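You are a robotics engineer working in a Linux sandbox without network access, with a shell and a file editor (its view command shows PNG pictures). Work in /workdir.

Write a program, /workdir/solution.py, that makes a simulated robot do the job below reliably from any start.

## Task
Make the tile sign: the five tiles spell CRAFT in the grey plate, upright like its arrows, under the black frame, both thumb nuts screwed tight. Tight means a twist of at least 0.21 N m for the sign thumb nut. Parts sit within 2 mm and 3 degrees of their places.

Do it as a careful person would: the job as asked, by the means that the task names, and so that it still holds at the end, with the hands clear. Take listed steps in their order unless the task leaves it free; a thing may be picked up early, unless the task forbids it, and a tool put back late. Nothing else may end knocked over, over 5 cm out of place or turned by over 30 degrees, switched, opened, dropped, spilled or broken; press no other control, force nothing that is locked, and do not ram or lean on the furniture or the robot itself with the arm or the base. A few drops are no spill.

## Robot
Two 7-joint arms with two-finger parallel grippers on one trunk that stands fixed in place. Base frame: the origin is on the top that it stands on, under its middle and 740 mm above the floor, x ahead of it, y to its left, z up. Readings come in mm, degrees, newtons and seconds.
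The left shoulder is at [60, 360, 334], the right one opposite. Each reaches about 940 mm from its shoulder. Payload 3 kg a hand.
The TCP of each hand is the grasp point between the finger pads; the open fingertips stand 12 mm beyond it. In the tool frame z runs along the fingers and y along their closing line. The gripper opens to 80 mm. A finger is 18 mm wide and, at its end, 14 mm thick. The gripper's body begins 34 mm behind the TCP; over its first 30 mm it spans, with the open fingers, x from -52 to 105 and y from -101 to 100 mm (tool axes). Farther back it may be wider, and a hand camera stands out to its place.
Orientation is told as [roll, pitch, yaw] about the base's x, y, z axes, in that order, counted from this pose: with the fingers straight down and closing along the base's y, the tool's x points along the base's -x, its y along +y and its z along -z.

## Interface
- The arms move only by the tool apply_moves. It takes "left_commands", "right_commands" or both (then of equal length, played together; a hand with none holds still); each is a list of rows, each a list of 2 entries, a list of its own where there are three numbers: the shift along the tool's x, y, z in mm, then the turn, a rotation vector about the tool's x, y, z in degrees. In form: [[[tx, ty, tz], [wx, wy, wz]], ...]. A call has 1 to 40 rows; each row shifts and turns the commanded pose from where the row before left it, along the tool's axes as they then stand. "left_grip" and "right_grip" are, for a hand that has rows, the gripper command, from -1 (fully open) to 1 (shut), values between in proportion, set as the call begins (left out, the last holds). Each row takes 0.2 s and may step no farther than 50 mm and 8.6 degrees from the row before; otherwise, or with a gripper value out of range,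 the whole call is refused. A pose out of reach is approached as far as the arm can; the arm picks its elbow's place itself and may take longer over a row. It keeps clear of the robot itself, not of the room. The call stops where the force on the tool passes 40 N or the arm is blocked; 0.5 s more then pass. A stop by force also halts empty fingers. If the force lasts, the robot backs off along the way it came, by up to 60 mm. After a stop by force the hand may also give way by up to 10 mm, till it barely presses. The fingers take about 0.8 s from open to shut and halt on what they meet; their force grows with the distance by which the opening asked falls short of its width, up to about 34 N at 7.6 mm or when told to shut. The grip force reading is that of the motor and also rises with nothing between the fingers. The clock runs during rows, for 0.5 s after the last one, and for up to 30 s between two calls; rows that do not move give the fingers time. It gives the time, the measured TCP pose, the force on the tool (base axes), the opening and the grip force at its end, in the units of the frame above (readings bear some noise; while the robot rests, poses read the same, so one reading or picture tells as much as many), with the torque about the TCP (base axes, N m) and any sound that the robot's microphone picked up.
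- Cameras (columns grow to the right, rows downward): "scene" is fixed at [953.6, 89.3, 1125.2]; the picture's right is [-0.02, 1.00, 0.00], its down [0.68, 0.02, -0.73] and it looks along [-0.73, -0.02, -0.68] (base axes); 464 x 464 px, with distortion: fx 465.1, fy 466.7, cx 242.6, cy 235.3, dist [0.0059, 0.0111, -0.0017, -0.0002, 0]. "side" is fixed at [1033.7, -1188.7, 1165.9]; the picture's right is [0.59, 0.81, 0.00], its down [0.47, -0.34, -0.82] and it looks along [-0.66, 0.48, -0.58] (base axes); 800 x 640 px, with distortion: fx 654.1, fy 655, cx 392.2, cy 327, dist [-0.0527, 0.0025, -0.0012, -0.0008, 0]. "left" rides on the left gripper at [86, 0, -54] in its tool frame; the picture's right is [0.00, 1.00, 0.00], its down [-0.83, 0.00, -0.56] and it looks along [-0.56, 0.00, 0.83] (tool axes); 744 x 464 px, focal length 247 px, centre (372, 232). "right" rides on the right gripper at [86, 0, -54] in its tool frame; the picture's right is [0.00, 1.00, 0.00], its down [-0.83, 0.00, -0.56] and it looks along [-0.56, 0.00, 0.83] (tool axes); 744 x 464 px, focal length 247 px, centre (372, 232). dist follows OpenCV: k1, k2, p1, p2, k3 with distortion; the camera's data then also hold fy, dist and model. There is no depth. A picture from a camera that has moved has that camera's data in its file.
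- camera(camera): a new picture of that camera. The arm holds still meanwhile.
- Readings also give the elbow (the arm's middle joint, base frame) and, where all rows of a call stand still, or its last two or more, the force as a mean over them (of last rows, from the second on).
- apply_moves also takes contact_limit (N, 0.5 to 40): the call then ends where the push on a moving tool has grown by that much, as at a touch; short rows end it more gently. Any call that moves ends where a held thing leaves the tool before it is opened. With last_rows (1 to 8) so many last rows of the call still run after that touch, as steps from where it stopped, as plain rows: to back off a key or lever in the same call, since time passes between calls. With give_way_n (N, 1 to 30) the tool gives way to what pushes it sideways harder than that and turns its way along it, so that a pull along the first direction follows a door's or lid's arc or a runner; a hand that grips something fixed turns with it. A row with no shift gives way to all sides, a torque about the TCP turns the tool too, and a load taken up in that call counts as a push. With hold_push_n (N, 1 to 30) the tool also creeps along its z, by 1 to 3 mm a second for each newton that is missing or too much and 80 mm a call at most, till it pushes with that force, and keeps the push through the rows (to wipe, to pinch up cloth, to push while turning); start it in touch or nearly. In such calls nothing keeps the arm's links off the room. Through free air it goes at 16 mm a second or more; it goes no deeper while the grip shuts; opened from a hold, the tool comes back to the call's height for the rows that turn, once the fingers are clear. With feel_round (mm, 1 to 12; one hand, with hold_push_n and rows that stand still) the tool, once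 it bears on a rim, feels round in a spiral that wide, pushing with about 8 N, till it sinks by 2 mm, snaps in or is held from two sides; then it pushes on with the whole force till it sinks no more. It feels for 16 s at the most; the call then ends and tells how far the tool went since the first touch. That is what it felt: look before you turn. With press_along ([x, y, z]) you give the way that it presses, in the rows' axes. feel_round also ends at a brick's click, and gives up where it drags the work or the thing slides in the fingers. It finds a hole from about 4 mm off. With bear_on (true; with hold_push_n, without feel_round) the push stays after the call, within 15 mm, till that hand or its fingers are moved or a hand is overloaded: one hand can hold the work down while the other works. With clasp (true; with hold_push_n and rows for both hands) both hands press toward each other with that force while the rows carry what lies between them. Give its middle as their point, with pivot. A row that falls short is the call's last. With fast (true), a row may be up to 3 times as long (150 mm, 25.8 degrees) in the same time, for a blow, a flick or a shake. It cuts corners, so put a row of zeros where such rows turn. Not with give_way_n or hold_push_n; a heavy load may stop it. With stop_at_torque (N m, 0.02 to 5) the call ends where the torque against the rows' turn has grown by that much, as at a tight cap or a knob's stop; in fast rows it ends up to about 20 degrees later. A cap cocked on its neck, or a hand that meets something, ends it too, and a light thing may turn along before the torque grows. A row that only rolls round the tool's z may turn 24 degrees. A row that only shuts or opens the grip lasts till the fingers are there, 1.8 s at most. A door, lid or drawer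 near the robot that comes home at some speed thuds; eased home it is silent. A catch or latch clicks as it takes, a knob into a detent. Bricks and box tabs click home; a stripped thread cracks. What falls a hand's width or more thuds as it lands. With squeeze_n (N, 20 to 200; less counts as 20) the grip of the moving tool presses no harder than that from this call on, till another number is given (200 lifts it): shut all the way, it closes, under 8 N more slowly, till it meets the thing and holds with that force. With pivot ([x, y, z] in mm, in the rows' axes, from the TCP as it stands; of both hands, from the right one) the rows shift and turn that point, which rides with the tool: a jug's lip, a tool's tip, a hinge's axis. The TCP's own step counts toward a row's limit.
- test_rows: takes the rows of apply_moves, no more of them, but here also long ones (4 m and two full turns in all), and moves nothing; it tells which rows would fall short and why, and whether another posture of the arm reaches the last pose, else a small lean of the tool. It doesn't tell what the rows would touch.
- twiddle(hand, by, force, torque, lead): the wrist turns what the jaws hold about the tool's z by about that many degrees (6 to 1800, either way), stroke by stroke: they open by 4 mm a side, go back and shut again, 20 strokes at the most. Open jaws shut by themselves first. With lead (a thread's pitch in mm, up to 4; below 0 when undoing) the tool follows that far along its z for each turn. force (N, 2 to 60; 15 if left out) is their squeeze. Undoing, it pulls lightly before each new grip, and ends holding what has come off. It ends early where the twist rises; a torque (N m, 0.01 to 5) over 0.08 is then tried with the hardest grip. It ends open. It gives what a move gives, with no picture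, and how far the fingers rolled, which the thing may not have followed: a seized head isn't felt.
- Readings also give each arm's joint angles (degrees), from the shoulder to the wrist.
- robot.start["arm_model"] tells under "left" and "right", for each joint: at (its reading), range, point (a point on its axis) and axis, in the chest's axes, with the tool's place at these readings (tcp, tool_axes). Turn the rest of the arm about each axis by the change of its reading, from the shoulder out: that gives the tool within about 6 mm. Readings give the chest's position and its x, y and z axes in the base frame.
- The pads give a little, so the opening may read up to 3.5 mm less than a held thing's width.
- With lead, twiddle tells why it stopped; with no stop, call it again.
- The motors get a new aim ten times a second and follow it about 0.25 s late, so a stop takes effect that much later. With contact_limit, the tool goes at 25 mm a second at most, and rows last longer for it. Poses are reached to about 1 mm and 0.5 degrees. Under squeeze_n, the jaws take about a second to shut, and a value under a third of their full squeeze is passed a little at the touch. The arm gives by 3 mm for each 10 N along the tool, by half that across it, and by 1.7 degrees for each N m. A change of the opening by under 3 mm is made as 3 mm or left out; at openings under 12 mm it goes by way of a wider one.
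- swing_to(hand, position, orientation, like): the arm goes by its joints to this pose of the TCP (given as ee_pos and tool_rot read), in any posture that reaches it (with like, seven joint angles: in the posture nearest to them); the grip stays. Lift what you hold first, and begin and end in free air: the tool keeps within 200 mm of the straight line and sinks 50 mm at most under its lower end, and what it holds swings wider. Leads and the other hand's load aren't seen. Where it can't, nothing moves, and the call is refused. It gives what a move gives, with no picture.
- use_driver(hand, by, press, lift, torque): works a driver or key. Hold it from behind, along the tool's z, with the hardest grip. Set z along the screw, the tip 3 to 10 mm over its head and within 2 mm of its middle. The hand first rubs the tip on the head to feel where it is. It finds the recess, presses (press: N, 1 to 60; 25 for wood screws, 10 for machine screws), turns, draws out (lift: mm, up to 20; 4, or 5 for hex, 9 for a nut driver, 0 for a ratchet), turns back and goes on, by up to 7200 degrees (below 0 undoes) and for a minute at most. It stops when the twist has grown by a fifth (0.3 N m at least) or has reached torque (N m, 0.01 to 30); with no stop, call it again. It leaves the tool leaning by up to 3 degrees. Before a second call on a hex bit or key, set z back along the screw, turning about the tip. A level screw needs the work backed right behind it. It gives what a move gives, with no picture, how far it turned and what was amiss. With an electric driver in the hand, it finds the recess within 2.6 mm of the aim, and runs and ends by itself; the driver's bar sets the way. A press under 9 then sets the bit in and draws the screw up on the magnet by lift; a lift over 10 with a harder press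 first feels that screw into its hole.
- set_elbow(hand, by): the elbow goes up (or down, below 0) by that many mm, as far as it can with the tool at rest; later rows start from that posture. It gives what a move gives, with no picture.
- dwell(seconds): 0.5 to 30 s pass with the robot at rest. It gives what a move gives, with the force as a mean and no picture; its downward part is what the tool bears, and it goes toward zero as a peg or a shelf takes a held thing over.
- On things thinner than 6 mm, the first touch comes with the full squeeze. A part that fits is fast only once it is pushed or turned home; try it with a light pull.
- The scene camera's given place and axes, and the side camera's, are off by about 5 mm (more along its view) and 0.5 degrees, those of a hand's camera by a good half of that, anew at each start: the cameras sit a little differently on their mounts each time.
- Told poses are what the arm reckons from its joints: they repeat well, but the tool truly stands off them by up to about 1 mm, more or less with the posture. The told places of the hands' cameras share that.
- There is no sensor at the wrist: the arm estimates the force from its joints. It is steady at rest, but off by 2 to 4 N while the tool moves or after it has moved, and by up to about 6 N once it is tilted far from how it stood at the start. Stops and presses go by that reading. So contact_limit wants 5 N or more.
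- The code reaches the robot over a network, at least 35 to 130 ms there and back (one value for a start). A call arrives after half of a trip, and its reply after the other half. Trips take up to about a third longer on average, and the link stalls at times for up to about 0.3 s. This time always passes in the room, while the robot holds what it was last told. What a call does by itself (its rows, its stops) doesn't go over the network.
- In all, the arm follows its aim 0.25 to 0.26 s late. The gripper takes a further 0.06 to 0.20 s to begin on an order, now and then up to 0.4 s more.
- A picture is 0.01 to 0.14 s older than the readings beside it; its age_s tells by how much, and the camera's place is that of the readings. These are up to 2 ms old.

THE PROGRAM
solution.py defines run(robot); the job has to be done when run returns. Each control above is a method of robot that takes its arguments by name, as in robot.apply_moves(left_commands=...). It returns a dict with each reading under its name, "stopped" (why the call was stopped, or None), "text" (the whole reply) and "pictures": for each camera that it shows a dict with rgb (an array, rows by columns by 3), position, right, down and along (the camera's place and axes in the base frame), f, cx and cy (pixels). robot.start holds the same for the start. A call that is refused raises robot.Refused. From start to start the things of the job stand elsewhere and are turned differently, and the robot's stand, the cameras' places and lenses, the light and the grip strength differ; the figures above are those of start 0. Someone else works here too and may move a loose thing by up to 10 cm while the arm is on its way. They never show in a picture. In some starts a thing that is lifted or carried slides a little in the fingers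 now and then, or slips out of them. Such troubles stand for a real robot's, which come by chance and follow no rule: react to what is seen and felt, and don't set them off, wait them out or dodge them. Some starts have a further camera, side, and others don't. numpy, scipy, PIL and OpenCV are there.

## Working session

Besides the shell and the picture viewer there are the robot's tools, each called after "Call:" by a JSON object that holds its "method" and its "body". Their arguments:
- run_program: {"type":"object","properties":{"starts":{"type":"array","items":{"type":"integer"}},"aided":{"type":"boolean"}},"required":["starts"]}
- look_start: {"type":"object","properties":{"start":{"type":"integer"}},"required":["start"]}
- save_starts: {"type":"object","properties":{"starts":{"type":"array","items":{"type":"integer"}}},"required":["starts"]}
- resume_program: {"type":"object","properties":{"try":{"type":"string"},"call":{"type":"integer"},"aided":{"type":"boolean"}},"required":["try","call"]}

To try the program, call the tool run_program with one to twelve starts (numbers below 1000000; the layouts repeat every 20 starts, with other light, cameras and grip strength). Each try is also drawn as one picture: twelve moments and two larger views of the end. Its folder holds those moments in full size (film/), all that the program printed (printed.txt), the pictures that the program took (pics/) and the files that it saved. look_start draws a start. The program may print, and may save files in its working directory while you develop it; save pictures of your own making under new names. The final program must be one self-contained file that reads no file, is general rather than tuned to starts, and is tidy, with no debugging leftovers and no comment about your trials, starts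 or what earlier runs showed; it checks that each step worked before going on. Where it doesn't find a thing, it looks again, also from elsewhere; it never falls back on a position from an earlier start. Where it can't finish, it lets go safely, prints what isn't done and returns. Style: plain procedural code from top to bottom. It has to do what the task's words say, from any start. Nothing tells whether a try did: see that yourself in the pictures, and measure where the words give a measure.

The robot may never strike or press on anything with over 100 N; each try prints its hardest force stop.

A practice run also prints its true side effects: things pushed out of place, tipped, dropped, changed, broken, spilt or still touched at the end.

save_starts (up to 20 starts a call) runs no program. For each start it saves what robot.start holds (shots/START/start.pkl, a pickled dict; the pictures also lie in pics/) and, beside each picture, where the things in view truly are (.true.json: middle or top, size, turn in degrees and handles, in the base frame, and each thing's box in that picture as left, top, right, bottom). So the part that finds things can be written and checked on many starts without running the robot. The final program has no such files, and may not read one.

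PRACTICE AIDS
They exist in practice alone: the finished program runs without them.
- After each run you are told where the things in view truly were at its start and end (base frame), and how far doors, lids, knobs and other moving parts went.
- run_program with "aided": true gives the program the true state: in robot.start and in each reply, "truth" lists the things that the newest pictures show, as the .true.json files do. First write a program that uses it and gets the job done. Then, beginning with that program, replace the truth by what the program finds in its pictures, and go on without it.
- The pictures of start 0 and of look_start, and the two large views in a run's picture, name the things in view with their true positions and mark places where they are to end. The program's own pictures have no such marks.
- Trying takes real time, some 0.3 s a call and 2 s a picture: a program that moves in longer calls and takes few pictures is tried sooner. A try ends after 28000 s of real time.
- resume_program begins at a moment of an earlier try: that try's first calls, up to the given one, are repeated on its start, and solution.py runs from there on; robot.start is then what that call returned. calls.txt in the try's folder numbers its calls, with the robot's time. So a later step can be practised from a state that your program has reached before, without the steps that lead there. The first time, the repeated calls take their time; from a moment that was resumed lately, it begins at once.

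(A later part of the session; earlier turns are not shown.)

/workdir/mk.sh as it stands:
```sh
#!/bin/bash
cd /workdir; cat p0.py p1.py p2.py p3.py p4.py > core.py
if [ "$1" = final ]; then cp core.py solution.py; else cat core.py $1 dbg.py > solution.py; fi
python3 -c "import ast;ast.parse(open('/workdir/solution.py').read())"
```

```bash
cd /workdir && cat p4.py
```

```text
# ---------------------------------------------------------------- picking up

def width_of(name):
    return 2 * NUT_RADIUS if name in NUTS else RAIL_WIDTH if name == "frame" else 2 * TILE_HALF


def grasps(name, pose):
    """The ways to hold a thing: the tool's pose in the thing's frame, and whether it can be fitted held so."""
    if name == "frame":
        return [(pointing_down((0, rail, FINGERTIP - depth), yaw), True)
                for rail in (-RAIL_MIDDLE, RAIL_MIDDLE) for yaw in (0, 180) for depth in (10.0, 4.8)]
    if name in HUES:
        depth, yaws = 8.5, range(0, 360, 90)
    elif tilt_of(pose) < 12:
        depth, yaws = 9.0, np.arange(0, 360, 30) - yaw_of(pose)
    else:
        depth, yaws = 7.0, np.degrees(np.arctan2(pose[2, 1], pose[2, 0])) + np.array([0, 180])
    ways = []
    for yaw in yaws:
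        grasp = pointing_down((0, 0, 0), yaw)
        tool = pose @ grasp
        lean = np.degrees(np.arctan2(tool[2, 0], -tool[2, 2]))
        for kept in {float(np.clip(lean, -most / 3, most)) for most in (30, 18)}:
            bent = grasp @ pose_of(axes=turn("y", kept - lean))
            bent = pose_of((0, 0, -depth), bent[:3, :3]) @ pose_of((0, 0, -FINGERTIP))
            ways.append((bent, abs(lean - kept) < 3 and (name in NUTS or yaw % 180 == 0)))
    return ways


def crowding(job, name, tool):
    """How many mm the open hand at this pose lacks to be clear of the other things."""
    inner = width_of(name) / 2
    points = carry(tool, [(x, side * y, FINGERTIP) for x in (-9, 0, 9) for side in (-1, 1)
                          for y in np.linspace(inner + 1, inner + 20, 4)]
                   + [(x, y, -34) for x in np.linspace(-52, 105, 6) for y in np.linspace(-100, 100, 9)])
    lack = max(16 - points[24:, 2].min(), -0.5 - points[:24, 2].min(), 0)
    for neighbour, pose in job["where"].items():
        if neighbour != name and neighbour not in job["held"].values():
            local, extent = carry(np.linalg.inv(pose), points), solid(neighbour).max(0)
            gap = (np.linalg.norm(local[:, :2], axis=1) - extent[0] if neighbour in NUTS
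                   else (np.abs(local[:, :2]) - extent[:2]).max(1))
            lack = max(lack, np.minimum(3 - gap, 1 - local[:, 2]).max())
    return lack


def studs_free(job):
    return [end for end in (-1, 1) if end not in job["screwed"].values()]


def over_stud(job, hand, end):
    """The best tool pose for setting a nut on this stud, and its effort."""
    plate = job["where"]["plate"]
    position = (*stud_tip(job, end)[:2, 3], NUT_VIEW_HEIGHT)
    tools = [pointing_down(position, yaw_of(plate) + spin) for spin in (60, 120, -60, -120)]
    return min(((effort(hand, tool), tool) for tool in tools), key=lambda pair: pair[0])


def place_of(job, name, pose=None):
    """Where a tile or the frame belongs; the frame the way round that is nearer to pose."""
    plate = job["where"]["plate"]
    if name in HUES:
        return plate @ pocket(name)
    return plate @ pose_of((0, 0, TILE_THICK + FRAME_THICK), turn("z", 180 * (pose[:3, 0] @ plate[:3, 0] < 0)))


def effort_to_fit(job, hand, name, pose, grasp):
    if name in NUTS:
        return min(over_stud(job, hand, end)[0] for end in studs_free(job))
    tool = place_of(job, name, pose) @ grasp
    cost = effort(hand, tool)
    if name == "frame" and np.isfinite(cost + effort(hand, pose @ grasp)):
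        cost += 100 * (np.ptp([easiest_posture(hand, end)[1][6] for end in (tool, pose @ grasp)]) > 150)
    return cost


def choose_grasp(job, name):
    """The easiest hand and grasp that the robot can reach, and whether the thing can go straight to its place."""
    pose, options = job["where"][name], []
    for hand in HANDS:
        for grasp, fits in grasps(name, pose):
            tool = pose @ grasp
            onward = effort_to_fit(job, hand, name, pose, grasp) if fits else np.inf
            failures = sum(who == hand and angle_between(tool, old) < 20 and apart(tool, old) < 25
                           for who, old in job["failed"])
            cost = (effort(hand, tool) + min(onward, 14) + 4 * crowding(job, name, tool) + 8 * failures
                    + 0.3 * (hand in job["parked"]) + 0.2 * tilt_between(grasp) + 0.2 * grasp[2, 3])
            if np.isfinite(cost):
                options.append((cost, hand, grasp, onward < 14))
    for _, hand, grasp, direct in sorted(options, key=lambda option: option[0]):
        park(job, other(hand))
        if some_posture_reaches(job, hand, pose @ grasp):
            return hand, grasp, direct
    return None


def tilt_between(grasp):
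    """How far a grasp leans from square to the thing's top."""
    return 180 - tilt_of(grasp)


def near_view(tool):
    """From where the hand takes a close look at what it is to grasp."""
    return shifted(tool, -tool[:3, 2] * max(CARRY_HEIGHT - tool[2, 3], 30) / -tool[2, 2])


def across(hand, pose):
    """From where the hand sees all of the plate or the frame."""
    return min((pointing_down((*pose[:2, 3], SWING_HEIGHT), yaw_of(pose) + spin) for spin in (90, -90)),
               key=lambda tool: effort(hand, tool))


def look_closely(job, hand, name):
    """Finds a thing again from where the hand is, or from nearby. Forgets its place if it is not found."""
    old = job["where"].pop(name)
    for post in viewpoints(hand, job["aim"][hand]):
        if post is job["aim"][hand] or travel(job, hand, post):
            view = look(job, hand)
            for radius in (25, 140):
                pose = spot(job, name, view, old[:3, 3], radius)
                if pose is not None:
                    job["where"][name] = pose
                    return pose
    return None


def matching(name, pose, old):
    """The same pose of a symmetric thing, turned to be like the old one."""
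    spins = np.arange(0, 360, 2) if name in NUTS else (0, 180) if name == "frame" else (0,)
    return min((pose @ pose_of(axes=turn("z", spin)) for spin in spins), key=lambda new: angle_between(new, old))


def holding(job, hand):
    name = job["held"][hand]
    return name is not None and abs(opening(job, hand) - width_of(name)) < 4.5


def let_go(job, hand):
    """Opens the fingers a little and draws the hand back."""
    set_fingers(job, hand, opening(job, hand) + 12)
    job["held"][hand] = None
    follow(job, hand, [near_view(job["aim"][hand])], 20.0)


def pick_up(job, name):
    """One attempt to grasp a thing. Returns the hand and whether it can go straight to its place, or None."""
    choice = choose_grasp(job, name)
    if choice is None:
        del job["where"][name]
        return None
    hand, grasp, direct = choice
    old = job["where"][name]
    job["failed"].append((hand, old @ grasp))
    set_fingers(job, hand, width_of(name) + 13)
    arrived = travel(job, hand, across(hand, old) if name == "frame" else near_view(old @ grasp))
    pose = look_closely(job, hand, name) if arrived else None
    if pose is None:
        return None
    pose = matching(name, pose, old)
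    tool = pose @ grasp
    if apart(pose, old) > 14 or angle_between(pose, old) > 9:
        job["failed"].pop()
        return None
    if not travel(job, hand, near_view(tool)) or not within_reach(job, hand, [tool]):
        return None
    stopped = follow(job, hand, [tool @ pose_of((0, 0, -14))], 15.0)
    stopped = stopped or follow(job, hand, [tool], 4.0, contact_limit=7)
    if stopped and np.linalg.norm(tool_pose(job, hand)[:3, 3] - tool[:3, 3]) > 2.5:
        follow(job, hand, [near_view(tool)], 20.0)
        return None
    set_fingers(job, hand, 0)
    job["held"][hand] = name
    if not holding(job, hand):
        let_go(job, hand)
        return None
    middle = carry(np.linalg.inv(tool_pose(job, hand)), pose[:3, 3])
    middle[1] = np.linalg.inv(grasp)[1, 3]
    job["grasp"][hand] = np.linalg.inv(pose_of(middle, grasp[:3, :3].T))
    job["failed"].pop()
    return hand, direct


def held_pose(job, hand):
    return tool_pose(job, hand) @ np.linalg.inv(job["grasp"][hand])


def see_in_hand(job, hand, view):
    """Measures how a tile or nut lies in the fingers, between which it can only slide and tip."""
    name, expected, axes = job["held"][hand], held_pose(job, hand), view["tool"][:3, :3]
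    edges = edges_of(job, name)

    def fitted(guess, tip):
        return fit(edges, guess, [view], (4, 1, 3, 0.2, tip, 0.2), (6, 4, 2, 1.5, 1.5), axes=axes)

    pose, _, share, count = fitted(expected, 5)
    least = 12 if name in NUTS else 22
    if share < 0.85 or count < least:
        turns = [axes @ turn("y", pitch) @ axes.T @ expected[:3, :3] for pitch in range(-45, 46, 6)]
        fits = [fitted(guess, 5) for guess in sightings(view, edges, turns, expected[:3, 3], 30, 1.0, 4)]
        pose, _, share, count = max(fits + [(pose, None, share, count)], key=lambda result: result[2])
    if share < 0.7 or count < least:
        return False
    if name in NUTS and angle_between(pose, expected) < 5:
        pose = fitted(pose_of(pose[:3, 3], expected[:3, :3]), 0.2)[0]
    job["grasp"][hand] = np.linalg.inv(pose) @ view["tool"]
    return True


# ---------------------------------------------------------------- putting down

def free_spot(job, hand, room):
    """A place on the bare table that both arms reach and that has this much room round it."""
    steps = np.arange(-TABLE_RADIUS, TABLE_RADIUS + 1, TABLE_CELL)
    points = TABLE_MIDDLE + np.stack(np.broadcast_arrays(steps[None], steps[:, None], 0.0), -1)
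    bare = (job["bare"] > 0).astype(np.uint8)
    for name, pose in job["where"].items():
        if name not in job["held"].values():
            cells = (carry(pose, solid(name))[:, :2] - points[0, 0, :2]) / TABLE_CELL
            cv2.fillConvexPoly(bare, cv2.convexHull(np.round(cells).astype(np.int32)), 0)
    clearance = cv2.distanceTransform(cv2.medianBlur(bare, 3), cv2.DIST_L2, 5) * TABLE_CELL
    reach = [np.linalg.norm(points[..., :2] - SHOULDER[side][:2], axis=2) for side in HANDS]
    cost = (20 * np.maximum(room - clearance, 0) + 0.3 * np.linalg.norm(points - job["aim"][hand][:3, 3], axis=2)
            + sum(10 * np.maximum(350 - far, 0) + 2 * np.maximum(far - 700, 0) for far in reach))
    return points.reshape(-1, 3)[np.argmin(cost)]


def set_down(job, hand):
    """Lays what the hand holds on a free part of the table, or else back where it came from."""
    name, grasp = job["held"][hand], job["grasp"][hand]
    height = NUT_HEIGHT if name in NUTS else FRAME_THICK if name == "frame" else TILE_THICK
    position = free_spot(job, hand, 70) + (0, 0, height)
    lean = np.clip(np.degrees(np.arctan2(grasp[2, 0], -grasp[2, 2])), -8, 25)
    tools = []
    for spin in range(0, 360, 30):
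        axes = turn("z", heading(job["aim"][hand]) + spin) @ DOWN @ turn("y", lean)
        tools.append(pose_of(position - axes @ np.linalg.inv(grasp)[:3, 3], axes))
    tools.sort(key=lambda tool: effort(hand, tool) + angle_between(tool, job["aim"][hand]) / 100)
    for tool in ([] if name == "frame" else tools[:3]) + [job["where"][name] @ grasp]:
        if not holding(job, hand) or travel(job, hand, lifted(tool)):
            break
    if holding(job, hand) and apart(job["aim"][hand], tool) < 3:
        follow(job, hand, [shifted(tool, (0, 0, 16))], 15.0)
    for _ in range(3):
        before = tool_pose(job, hand)[2, 3]
        if not holding(job, hand) or sink(job, hand, tool[2, 3] - 3) < 5 or before - tool_pose(job, hand)[2, 3] < 1.5:
            break
    job["where"][name] = held_pose(job, hand)
    let_go(job, hand)


def see_plate(job, view, radius=130):
    """Updates the plate's pose from a view. Tells whether it was seen."""
    pose, share = refine(job, "plate", job["where"]["plate"], [view])
    if share < (0.55 if apart(pose, job["where"]["plate"]) < 2 else 0.8):
        pose = spot(job, "plate", view, job["where"]["plate"][:3, 3], radius)
    if pose is not None:
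        job["where"]["plate"] = levelled(pose)
    return pose is not None


def seated(job, name, pose):
    place = place_of(job, name, pose)
    return apart(pose, place) < 1.8 and angle_between(pose, place) < 2.8 and abs(pose[2, 3] - place[2, 3]) < 2.2


def sight_load(job, hand, tool):
    """Carries a tile or nut to this pose and looks at it and at the plate. Tells whether it is held well enough."""
    name, load_seen, plate_seen = job["held"][hand], False, False
    for post in viewpoints(hand, tool):
        if not travel(job, hand, post) or not holding(job, hand):
            return False
        view = look(job, hand)
        load_seen = see_in_hand(job, hand, view) or load_seen
        plate_seen = plate_seen or see_plate(job, hiding(view, carry(held_pose(job, hand), solid(name))))
        if load_seen and plate_seen:
            grasp = job["grasp"][hand]
            return (tilt_between(grasp) < 9 and abs(grasp[0, 3]) < 6 and 0 < grasp[2, 3] < 9
                    and (post is tool or travel(job, hand, tool) and holding(job, hand)))
    return False


def lay_tile(job, hand):
    """Carries the held tile over its pocket, lines it up by eye and sets it in. Tells whether it came so far."""
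    letter = job["held"][hand]
    for _ in range(4):
        planned = place_of(job, letter) @ job["grasp"][hand]
        if not sight_load(job, hand, at_height(planned, CARRY_HEIGHT)):
            return False
        goal = place_of(job, letter) @ job["grasp"][hand]
        if apart(goal, planned) > 10:
            continue
        line_up(job, hand, shifted(goal, (0, 0, 12)))
        if sink(job, hand, goal[2, 3] - 0.5, 7) < 4.5 and holding(job, hand):
            job["where"][letter] = held_pose(job, hand)
            let_go(job, hand)
            return True
    return False


def check_tile(job, hand, letter):
    """Tells whether the tile lies in its pocket."""
    for post in viewpoints(hand, job["aim"][hand]):
        if post is job["aim"][hand] or travel(job, hand, post):
            view = look(job, hand)
            pose = spot(job, letter, view, job["where"][letter][:3, 3], 20)
            if pose is not None:
                job["where"][letter] = pose
                if see_plate(job, hiding(view, carry(pose, solid(letter)))):
                    return seated(job, letter, pose)
    return False


def watch_plate(job, hand, holder):
    """Posts an open hand beyond the plate's end, clear of the holder's place, and has it look along the plate."""
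    plate = job["where"]["plate"]
    outward = plate[:3, 0] * np.sign(plate[1, 0]) * SIDE[hand]
    distance = 215 if holder[:3, 0] @ outward < 0 else 265
    set_fingers(job, hand, 80)
    for height in (90, 135, 180):
        posts = [pointing_down(plate[:3, 3] + distance * outward + side * plate[:3, 1] + (0, 0, height),
                               np.degrees(np.arctan2(-outward[1], -outward[0]))) for side in (0, -30, 30, -60, 60, -90, 90)]
        posts = sorted(posts, key=lambda post: effort(hand, post) + apart(post, posts[0]) / 20)
        if any(travel(job, hand, post) for post in posts[:3]) and see_plate(
                job, hiding(look(job, hand), carry(held_pose(job, other(hand)), solid("frame")))):
            return True
    return False


def see_frame_in_hand(job, hand):
    """Has the other hand measure how the frame lies in this one's fingers."""
    tool = tool_pose(job, hand)
    view = hiding(look(job, other(hand)), carry(tool, [(x, y, z) for x, y in rectangle(30, 104) for z in (-32, -120)]))
    view = hiding(view, carry(tool, [(x, y, z) for x, y in rectangle(12, 32) for z in (13, -34)]))
    pose, _, share, count = fit(frame_edges(), held_pose(job, hand), [view], (5, 3, 3, 2, 2, 1), (9, 6, 4, 2, 1.5, 1.5))
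    if share < 0.5 or count < 12:
        return False
    job["grasp"][hand] = np.linalg.inv(pose) @ tool
    return True


def lay_frame(job, hand):
    aside = at_height(levelled(held_pose(job, hand)) @ job["grasp"][hand], CARRY_HEIGHT)
    clear = STUD_TOP - PLATE_TOP - TILE_THICK

    def goal():
        return place_of(job, "frame", held_pose(job, hand)) @ job["grasp"][hand]

    for along in (0, 0, 1.0, -1.0, 0, 1.8, -1.8):
        if not travel(job, hand, aside) or not holding(job, hand):
            return False
        if not watch_plate(job, other(hand), goal()):
            return False
        if not travel(job, hand, at_height(goal(), CARRY_HEIGHT)) or not holding(job, hand):
            return False
        for height, leeway in ((7, 0.5), (2.5, 0.13)):
            if not see_frame_in_hand(job, hand):
                return False
            line_up(job, hand, shifted(goal(), along * job["where"]["plate"][:3, 0] + (0, 0, clear + height)), leeway)
        if sink(job, hand, goal()[2, 3] + clear - 6) > 2.5 or not see_frame_in_hand(job, hand):
            continue
        if tilt_of(held_pose(job, hand)) > 0.9:
            continue
        sink(job, hand, max(goal()[2, 3] - 0.3, PLATE_TOP + TILE_THICK + FINGERTIP + 0.5), 8)
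        job["where"]["frame"] = held_pose(job, hand)
        let_go(job, hand)
        return True
    return False


def check_frame(job, hand, name):
    park(job, other(hand))
    if not travel(job, hand, across(hand, job["where"]["plate"])):
        return False
    view = look(job, hand)
    pose = spot(job, name, view, job["where"][name][:3, 3], 25)
    if pose is None:
        return False
    job["where"][name] = pose
    return see_plate(dict(job, done=job["done"] + [name]), view) and seated(job, name, pose)


# ---------------------------------------------------------------- the nuts

PROBES = [(0, 0), (1.4, 0), (-1.4, 0), (0.7, 1.2), (-0.7, -1.2), (-0.7, 1.2), (0.7, -1.2), (2.7, 0), (-2.7, 0)]
NUT_SEATED = PLATE_TOP + TILE_THICK + FRAME_THICK + NUT_HEIGHT
NUT_VIEW_HEIGHT, NUT_OPENING, STROKE, LEAD, TIGHT = 78.0, 41.0, 240.0, 1.0, 0.21


def stud_tip(job, end):
    return job["where"]["plate"] @ pose_of((end * STUD_AT, 0, STUD_TOP - PLATE_TOP))


def set_nut(job, hand):
    """Carries the held nut over a free stud, feels it onto the stud and lets go. Tells whether it came so far."""
    name = job["held"][hand]
    end = min(studs_free(job), key=lambda end: over_stud(job, hand, end)[0])
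    for _ in range(4):
        planned = over_stud(job, hand, end)[1]
        if not sight_load(job, hand, planned):
            return False
        goal = pose_of(stud_tip(job, end)[:3, 3] + (0, 0, NUT_HEIGHT), levelled(held_pose(job, hand))[:3, :3])
        goal = goal @ job["grasp"][hand]
        if apart(goal, planned) > 10:
            continue
        for x, y in PROBES:
            line_up(job, hand, goal @ pose_of((x, y, -3.5)))
            short = sink(job, hand, goal[2, 3] - 9)
            if not holding(job, hand):
                return False
            if short < 5.5:
                job["where"][name] = held_pose(job, hand)
                let_go(job, hand)
                return True
    return False


def mid_stroke(hand, nut):
    """The tool over a nut with the arm's last joint in the middle of its range."""
    bearing = np.degrees(np.arctan2(*(nut[1::-1, 3] - SHOULDER[hand][1::-1])))
    return pointing_down((*nut[:2, 3], NUT_VIEW_HEIGHT), bearing + SIDE[hand] * (JOINT_LOW[6] + JOINT_HIGH[6]) / 2)


def turning_hand(job, name):
    """The hand that has the most room to turn this nut."""
    nut = job["where"][name]
    return min(HANDS, key=lambda hand: effort(hand, mid_stroke(hand, nut)) + 0.3 * (hand in job["parked"])
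               + max(430 - from_shoulder(hand, nut), 0) / 20)


def roll(job, hand, width, by, step=24.0, descent=0.0):
    """Sets the fingers, then turns the tool about its own axis, clockwise above 0. Returns why it stopped, or None."""
    count = int(abs(by) / step) + 1
    rows = [STILL, [[0.0, 0.0, descent], [0.0, 0.0, 0.0]]] + [[[0.0, 0.0, 0.0], [0.0, 0.0, by / count]]] * count
    stopped = act(job, "apply_moves", **{hand + "_commands": rows, hand + "_grip": 1 - width / 40})["stopped"]
    goal = job["aim"][hand] @ pose_of((0, 0, descent), turn("z", by))
    job["aim"][hand] = tool_pose(job, hand) if stopped else goal
    return stopped


def roll_to(job, hand, middle, angle):
    """Turns the open hand to this angle, clockwise from the middle of its stroke."""
    return roll(job, hand, NUT_OPENING, angle - ((heading(middle) - heading(job["aim"][hand]) + 180) % 360 - 180))


def see_on_stud(job, hand, name):
    """Places a nut on a stud by its top rim, seen from two sides. Tells whether it is there."""
    nut, views = job["where"][name], []
    middle = mid_stroke(hand, nut)
    park(job, other(hand))
    if not travel(job, hand, middle):
        return False
    for angle in (75, -75):
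        roll_to(job, hand, middle, angle)
        views.append(look(job, hand))
    rim = outline(circle(NUT_RADIUS + 0.1), 2.0)
    fits = [fit(rim, at_height(levelled(nut), NUT_SEATED + rise), views, (4, 4, 4, 0, 0, 0), (7, 4, 2, 1.5, 1.5))
            for rise in (0, 3, 6)]
    share, pose = max(((share * (-2.5 < pose[2, 3] - NUT_SEATED < 9), pose) for pose, _, share, _ in fits),
                      key=lambda pair: pair[0])
    if share > 0.55:
        job["where"][name] = pose
    return share > 0.55


def check_nut(job, _, name):
    """Tells whether the nut is on a stud, and notes on which."""
    hand = turning_hand(job, name)
    end = min(studs_free(job), key=lambda end: apart(job["where"][name], stud_tip(job, end)))
    if see_on_stud(job, hand, name) and apart(job["where"][name], stud_tip(job, end)) < 6:
        job["screwed"][name] = end
    else:
        look_closely(job, hand, name)
    return name in job["screwed"]


def twist_borne(job, hand):
    """Turns the nut a little further and lets go. Returns the twist that the tool sheds as it does."""
    roll(job, hand, 0, 7.5, 4.0)
    loaded = job["now"][hand + "_moment"][2]
    set_fingers(job, hand, NUT_OPENING)
    return loaded - job["now"][hand + "_moment"][2]


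def screw_down(job, hand, middle):
    """Runs the nut between the fingers down, stroke by stroke, and then turns it slowly as far as the pads' hold
    takes it. Tells whether it bears the twist asked for."""
    lowest = NUT_SEATED + 2
    strokes = int(np.ceil((job["aim"][hand][2, 3] - lowest) / LEAD * 360 / STROKE)) + 1
    for stroke in range(strokes + 4):
        descent = float(np.clip(job["aim"][hand][2, 3] - lowest, 0, LEAD * STROKE / 360))
        by, step = (STROKE, 24.0) if stroke < strokes else (STROKE / 2, 6.0)
        if (roll_to(job, hand, middle, -STROKE / 2) or roll(job, hand, 0, by, step, descent)
                or abs(opening(job, hand) - 2 * NUT_RADIUS) > 4.5):
            return False
        if stroke >= strokes and any(twist_borne(job, hand) >= TIGHT for _ in range(8)):
            return True
    return False


def tighten(job, name):
    """Screws down a nut that is on its stud. Tells whether it is tight and sits on the frame."""
    hand = turning_hand(job, name)
    seen = apart(job["aim"][hand], job["where"][name]) < 5
    for _ in range(3):
        if not seen and not see_on_stud(job, hand, name):
            continue
        nut = job["where"][name]
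        grip = pointing_down((*nut[:2, 3], max(nut[2, 3], NUT_SEATED) + 2), heading(job["aim"][hand]))
        line_up(job, hand, shifted(grip, (0, 0, 13)))
        tight = sink(job, hand, grip[2, 3]) < 2 and screw_down(job, hand, mid_stroke(hand, nut))
        set_fingers(job, hand, NUT_OPENING)
        follow(job, hand, [at_height(job["aim"][hand], NUT_VIEW_HEIGHT)], 20.0)
        roll_to(job, hand, mid_stroke(hand, nut), 0)
        seen = see_on_stud(job, hand, name)
        if tight and seen and job["where"][name][2, 3] < NUT_SEATED + 2:
            return True
    return False


# ---------------------------------------------------------------- the job

def bring(job, name, fit_in, check):
    """Brings a thing to its place, finding it anew whenever it has been moved or has slipped."""
    for _ in range(14):
        if name not in job["where"] and not survey(job, [name]):
            return False
        picked = pick_up(job, name)
        if picked is None:
            continue
        hand, direct = picked
        if direct and fit_in(job, hand):
            if check(job, hand, name):
                return True
        elif holding(job, hand):
            set_down(job, hand)
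        else:
            job["where"][name] = at_height(levelled(held_pose(job, hand)), 20)
            let_go(job, hand)
            look_closely(job, hand, name)
    return False


def begin(robot):
    job = {"robot": robot, "now": robot.start, "where": {}, "done": [], "screwed": {}, "failed": [], "parked": set(),
           "surveys": itertools.count(),
           "held": dict.fromkeys(HANDS), "grasp": {}, "mount": {hand: np.zeros(6) for hand in HANDS},
           "bare": np.zeros((int(2 * TABLE_RADIUS / TABLE_CELL) + 1,) * 2, int)}
    job["aim"] = {hand: tool_pose(job, hand) for hand in HANDS}
    return job


def get_ready(job):
    """Finds the parts and calibrates both hand cameras on the plate."""
    survey(job, ["plate", "frame", *WORD, *NUTS])
    for hand in HANDS:
        if not any(("plate" in job["where"] and not again or survey(job, ["plate"])) and calibrate(job, hand)
                   for again in range(3)):
            return False
    return True


def assemble(job):
    for name in [*WORD, "frame", *NUTS]:
        if name in job["done"]:
            continue
        if name in NUTS:
            done = bring(job, name, set_nut, check_nut) and tighten(job, name)
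        elif name == "frame":
            done = bring(job, name, lay_frame, check_frame)
        else:
            done = bring(job, name, lay_tile, check_tile)
        if not done:
            return
        job["done"].append(name)


def run(robot):
    job = begin(robot)
    try:
        if get_ready(job):
            assemble(job)
    except robot.Refused as refusal:
        print("A call was refused:", refusal)
    for hand in HANDS:
        if holding(job, hand):
            set_down(job, hand)
    for hand in HANDS:
        park(job, hand)
    left = [name for name in [*WORD, "frame", *NUTS] if name not in job["done"]]
    print("Not done: " + ", ".join(left) if left else "The sign is made.")
```

```bash
cd /workdir && cat dbg.py && cat ed.py && cat sh.py && ./mk.sh && wc solution.py
```

```text
# ---- debug wrapper
import pickle as _pk, time as _time
np.set_printoptions(suppress=True, linewidth=200, precision=2)
_D = {'depth': 0, 'n': 0, 'calls': 0, 'job': None}
def _f(x):
    if isinstance(x, np.ndarray) and x.shape == (4, 4):
        if x[2, 2] < 0: return 'T[%.1f %.1f %.1f|%.1f t%.1f]' % (*x[:3, 3], heading(x), 180 - tilt_of(x))
        return 'P[%.1f %.1f %.1f|%.1f t%.1f]' % (*x[:3, 3], yaw_of(x), tilt_of(x))
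    if isinstance(x, np.ndarray): return str(x) if x.size < 9 else 'arr'
    if isinstance(x, dict): return 'v%d' % x.get('id', -1) if 'image' in x else ''
    if isinstance(x, (list, tuple)): return '(' + ' '.join(_f(y) for y in x) + ')'
    if isinstance(x, float): return '%.2f' % x
    return '' if callable(x) else str(x)[:70]
def _trace(name, enter=False, extra=None):
    fn = globals().get(name)
    if fn is None: return
    def w(*a, **k):
        if enter: print(' ' * _D['depth'] + '>' + name, ' '.join(_f(x) for x in a))
        _D['depth'] += 1
        try: r = fn(*a, **k)
        finally: _D['depth'] -= 1
        print(' ' * _D['depth'] + name, '' if enter else ' '.join(_f(x) for x in a), '=', _f(r), extra(*a) if extra else '')
        return r
    globals()[name] = w
def _tn(r): return [(x['centre'][2], x['yaw']) for x in r.get('truth') or [] if 'nut' in x['name'] and x['centre'][2] > 28]
_act = act
def act(job, control, **k):
    _D['job'] = job; _D['calls'] += 1
    try: r = _act(job, control, **k)
    except job['robot'].Refused as e:
        print(' ' * _D['depth'] + '#%d REFUSED' % _D['calls'], control, e); raise
    if control == 'test_rows':
        if 'fall short' in r['text'] and 'another posture' not in r['text'] or 'fall short' in r['text'] and len(list(k.values())[0]) > 1: print(' ' * _D['depth'] + '#%d test' % _D['calls'], r['text'][:170])
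    elif control != 'camera':
        h = k.get('hand') or ('left' if 'left_commands' in k else 'right')
        snd = [l for l in r['text'].split('\n') if 'sound' in l or 'heard' in l or 'micro' in l]
        print(' ' * _D['depth'] + '#%d %.0fs %s %s' % (_D['calls'], r['clock'], h[0], control[:5]), _f(tool_pose(job, h)), 'w%.1f' % opening(job, h), 'q', np.round(r[h + '_joint angles']).astype(int), 'E', np.round(r[h + '_elbow']).astype(int), 'F', r[h + '_ft_force'], 'M%.2f' % r[h + '_moment'][2], 'G%.0f' % r[h + '_gripper_force'], _tn(r) if 'stop_at_torque' in k or k.get(h + '_grip') == 1 else '', ('STOP ' + r['stopped'][:110]) if r['stopped'] else '', *snd)
        if control == 'twiddle': print('   TW', k, r[h + '_moment'], [l for l in r['text'].split('\n') if not l.startswith(('left_', 'right_', 'chest', 'clock'))])
    return r
_look = look
def look(job, hand):
    v = _look(job, hand); v['id'] = _D['calls']
    tr = job['now'].get('truth')
    _pk.dump(dict({k: x for k, x in v.items() if k not in ('image', 'free')}, hand=hand, opening=opening(job, hand), job={k: x for k, x in job.items() if k not in ('robot', 'now', 'bare', 'surveys')}, n=_D['calls'], jpg=cv2.imencode('.png', np.round(v['image']).astype(np.uint8))[1], truth=tr), open('v%03d.pkl' % _D['calls'], 'wb'))
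    return v
for _n in ('bring', 'pick_up', 'survey', 'set_down', 'lay_tile', 'lay_frame', 'set_nut', 'tighten', 'screw_down', 'turn_over'): _trace(_n, True)
for _n in ('spot', 'choose_grasp', 'check_tile', 'check_frame', 'check_nut', 'twist_borne', 'see_on_stud', 'sink', 'line_up', 'see_frame_in_hand', 'sight_load'): _trace(_n)
_trace('calibrate', True, lambda job, hand: (job['mount'][hand], _f(job['where'].get('plate'))))
_trace('see_in_hand', False, lambda job, hand, v: _f(job['grasp'][hand]))
_trace('see_plate', False, lambda job, *a: _f(job['where'].get('plate')))
_fit = fit
def fit(*a, **k):
    import sys
    r = _fit(*a, **k); who = sys._getframe(1).f_code.co_name
    if who not in ('refine', '<listcomp>'): print(' ' * _D['depth'] + 'fit', who, _f(a[2]), _f(r[0]), '%.2f' % r[2], r[3])
    return r
_run = run
def run(robot):
    t = _time.time()
    try: _run(robot)
    finally:
        job = _D['job']
        if job: _pk.dump({k: x for k, x in job.items() if k not in ('robot', 'now', 'surveys')}, open('job.pkl', 'wb'))
        for i in range(14): print(' ' * 200)
        print('END', job and job['done'], job and job['screwed'], _D['calls'], 'calls', int(_time.time() - t), 's')
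import re
def sub(f,a,b,n=1):
    s=open(f).read(); assert s.count(a)>=1,(f,a); assert n==0 or s.count(a)==n,(f,a,s.count(a)); open(f,'w').write(s.replace(a,b))
def fn(f,name,new):
    s=open(f).read(); m=re.search(r'^def %s\(.*?(?=^\S|\Z)'%name,s,re.S|re.M); assert m,name
    tail=s[m.end():]
    open(f,'w').write(s[:m.start()]+(new.strip('\n')+('\n\n\n' if tail else '\n') if new else '')+tail)
from dv import *
run=int(sys.argv[1]) if sys.argv[1].isdigit() else sys.argv[1]
ns=[int(a) for a in sys.argv[2].split(',')]
s=float(sys.argv[3]) if len(sys.argv)>3 else 1
box=tuple(int(a) for a in sys.argv[4].split(',')) if len(sys.argv)>4 else None
ims=[draw(lv(run,n)[0],(),s,box) for n in ns]
save(ims,'a.png',min(len(ims),max(1,1600//ims[0].shape[1])))
 1426  8755 67904 solution.py
```

Call:
{"method": "run_program", "body": {"starts": [1], "aided": true}}

```text
start 1: the program ran to its end; ended at 461 s after 348 calls; force stops 0; side effects: none; picture: runs/026_start1/film.png
truly, at the start (base frame, mm): sign plate middle [388.0, -65.0, 19.0], turned 91.0 degrees; purple letter tile middle [259.0, -363.0, 20.0], turned 89.0 degrees; green letter tile middle [257.0, -453.0, 20.0], turned 179.0 degrees; yellow letter tile middle [349.0, -365.0, 20.0], turned 89.0 degrees; red letter tile middle [320.0, 186.0, 20.0], turned 14.0 degrees; blue letter tile middle [298.0, 273.0, 20.0], turned 104.0 degrees; sign frame middle [234.0, -89.0, 23.0], turned 93.0 degrees; sign thumb nut middle [360.0, -477.0, 16.0], turned -134.0 degrees; sign thumb nut middle [405.0, 316.0, 16.0], turned -116.0 degrees; left tile board middle [303.0, -409.0, 8.0], turned 89.0 degrees; right tile board middle [353.0, 241.0, 8.0], turned 104.0 degrees
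truly, at the end (base frame, mm): sign plate middle [375.0, -73.0, 19.0], turned 86.0 degrees; purple letter tile middle [382.0, 43.0, 16.0], turned 87.0 degrees; green letter tile middle [374.0, -72.0, 16.0], turned 87.0 degrees; yellow letter tile middle [371.0, -130.0, 16.0], turned 87.0 degrees; red letter tile middle [368.0, -188.0, 16.0], turned 87.0 degrees; blue letter tile middle [378.0, -14.0, 16.0], turned 87.0 degrees; sign frame middle [374.0, -73.0, 25.0], turned 86.0 degrees; sign thumb nut middle [360.0, -477.0, 16.0], turned -134.0 degrees; sign thumb nut middle [384.0, 87.0, 34.0], turned 126.0 degrees; first print browser page middle [287.0, 642.0, 553.0], turned to -44.0 degrees (shut -55.0, open 55.0); second print browser page middle [304.0, 707.0, 553.0], turned to -36.0 degrees (shut -55.0, open 55.0)
truly, parts that move: first print browser page turns from -55 (shut) to 55 (open) degrees: -44 at the start, -44 to -44 on the way, -44 at the end; second print browser page turns from -55 (shut) to 55 (open) degrees: -36 at the start, -36 to -36 on the way, -36 at the end
               
                                                                                                                                                                                                        
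                                                                                                                                                                                                        
                                                                                                                                                                                                        
                                                                                                                                                                                                        
                                                                                                                                                                                                        
                                                                                                                                                                                                        
                                                                                                                                                                                                        
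                                                                                                                                                                                                        
                                                                                                                                                                                                        
                                                                                                                                                                                                        
                                                                                                                                                                                                        
                                                                                                                                                                                                        
END ['C', 'R', 'A', 'F', 'T', 'frame'] {'first nut': 1} 348 calls 452 s
```

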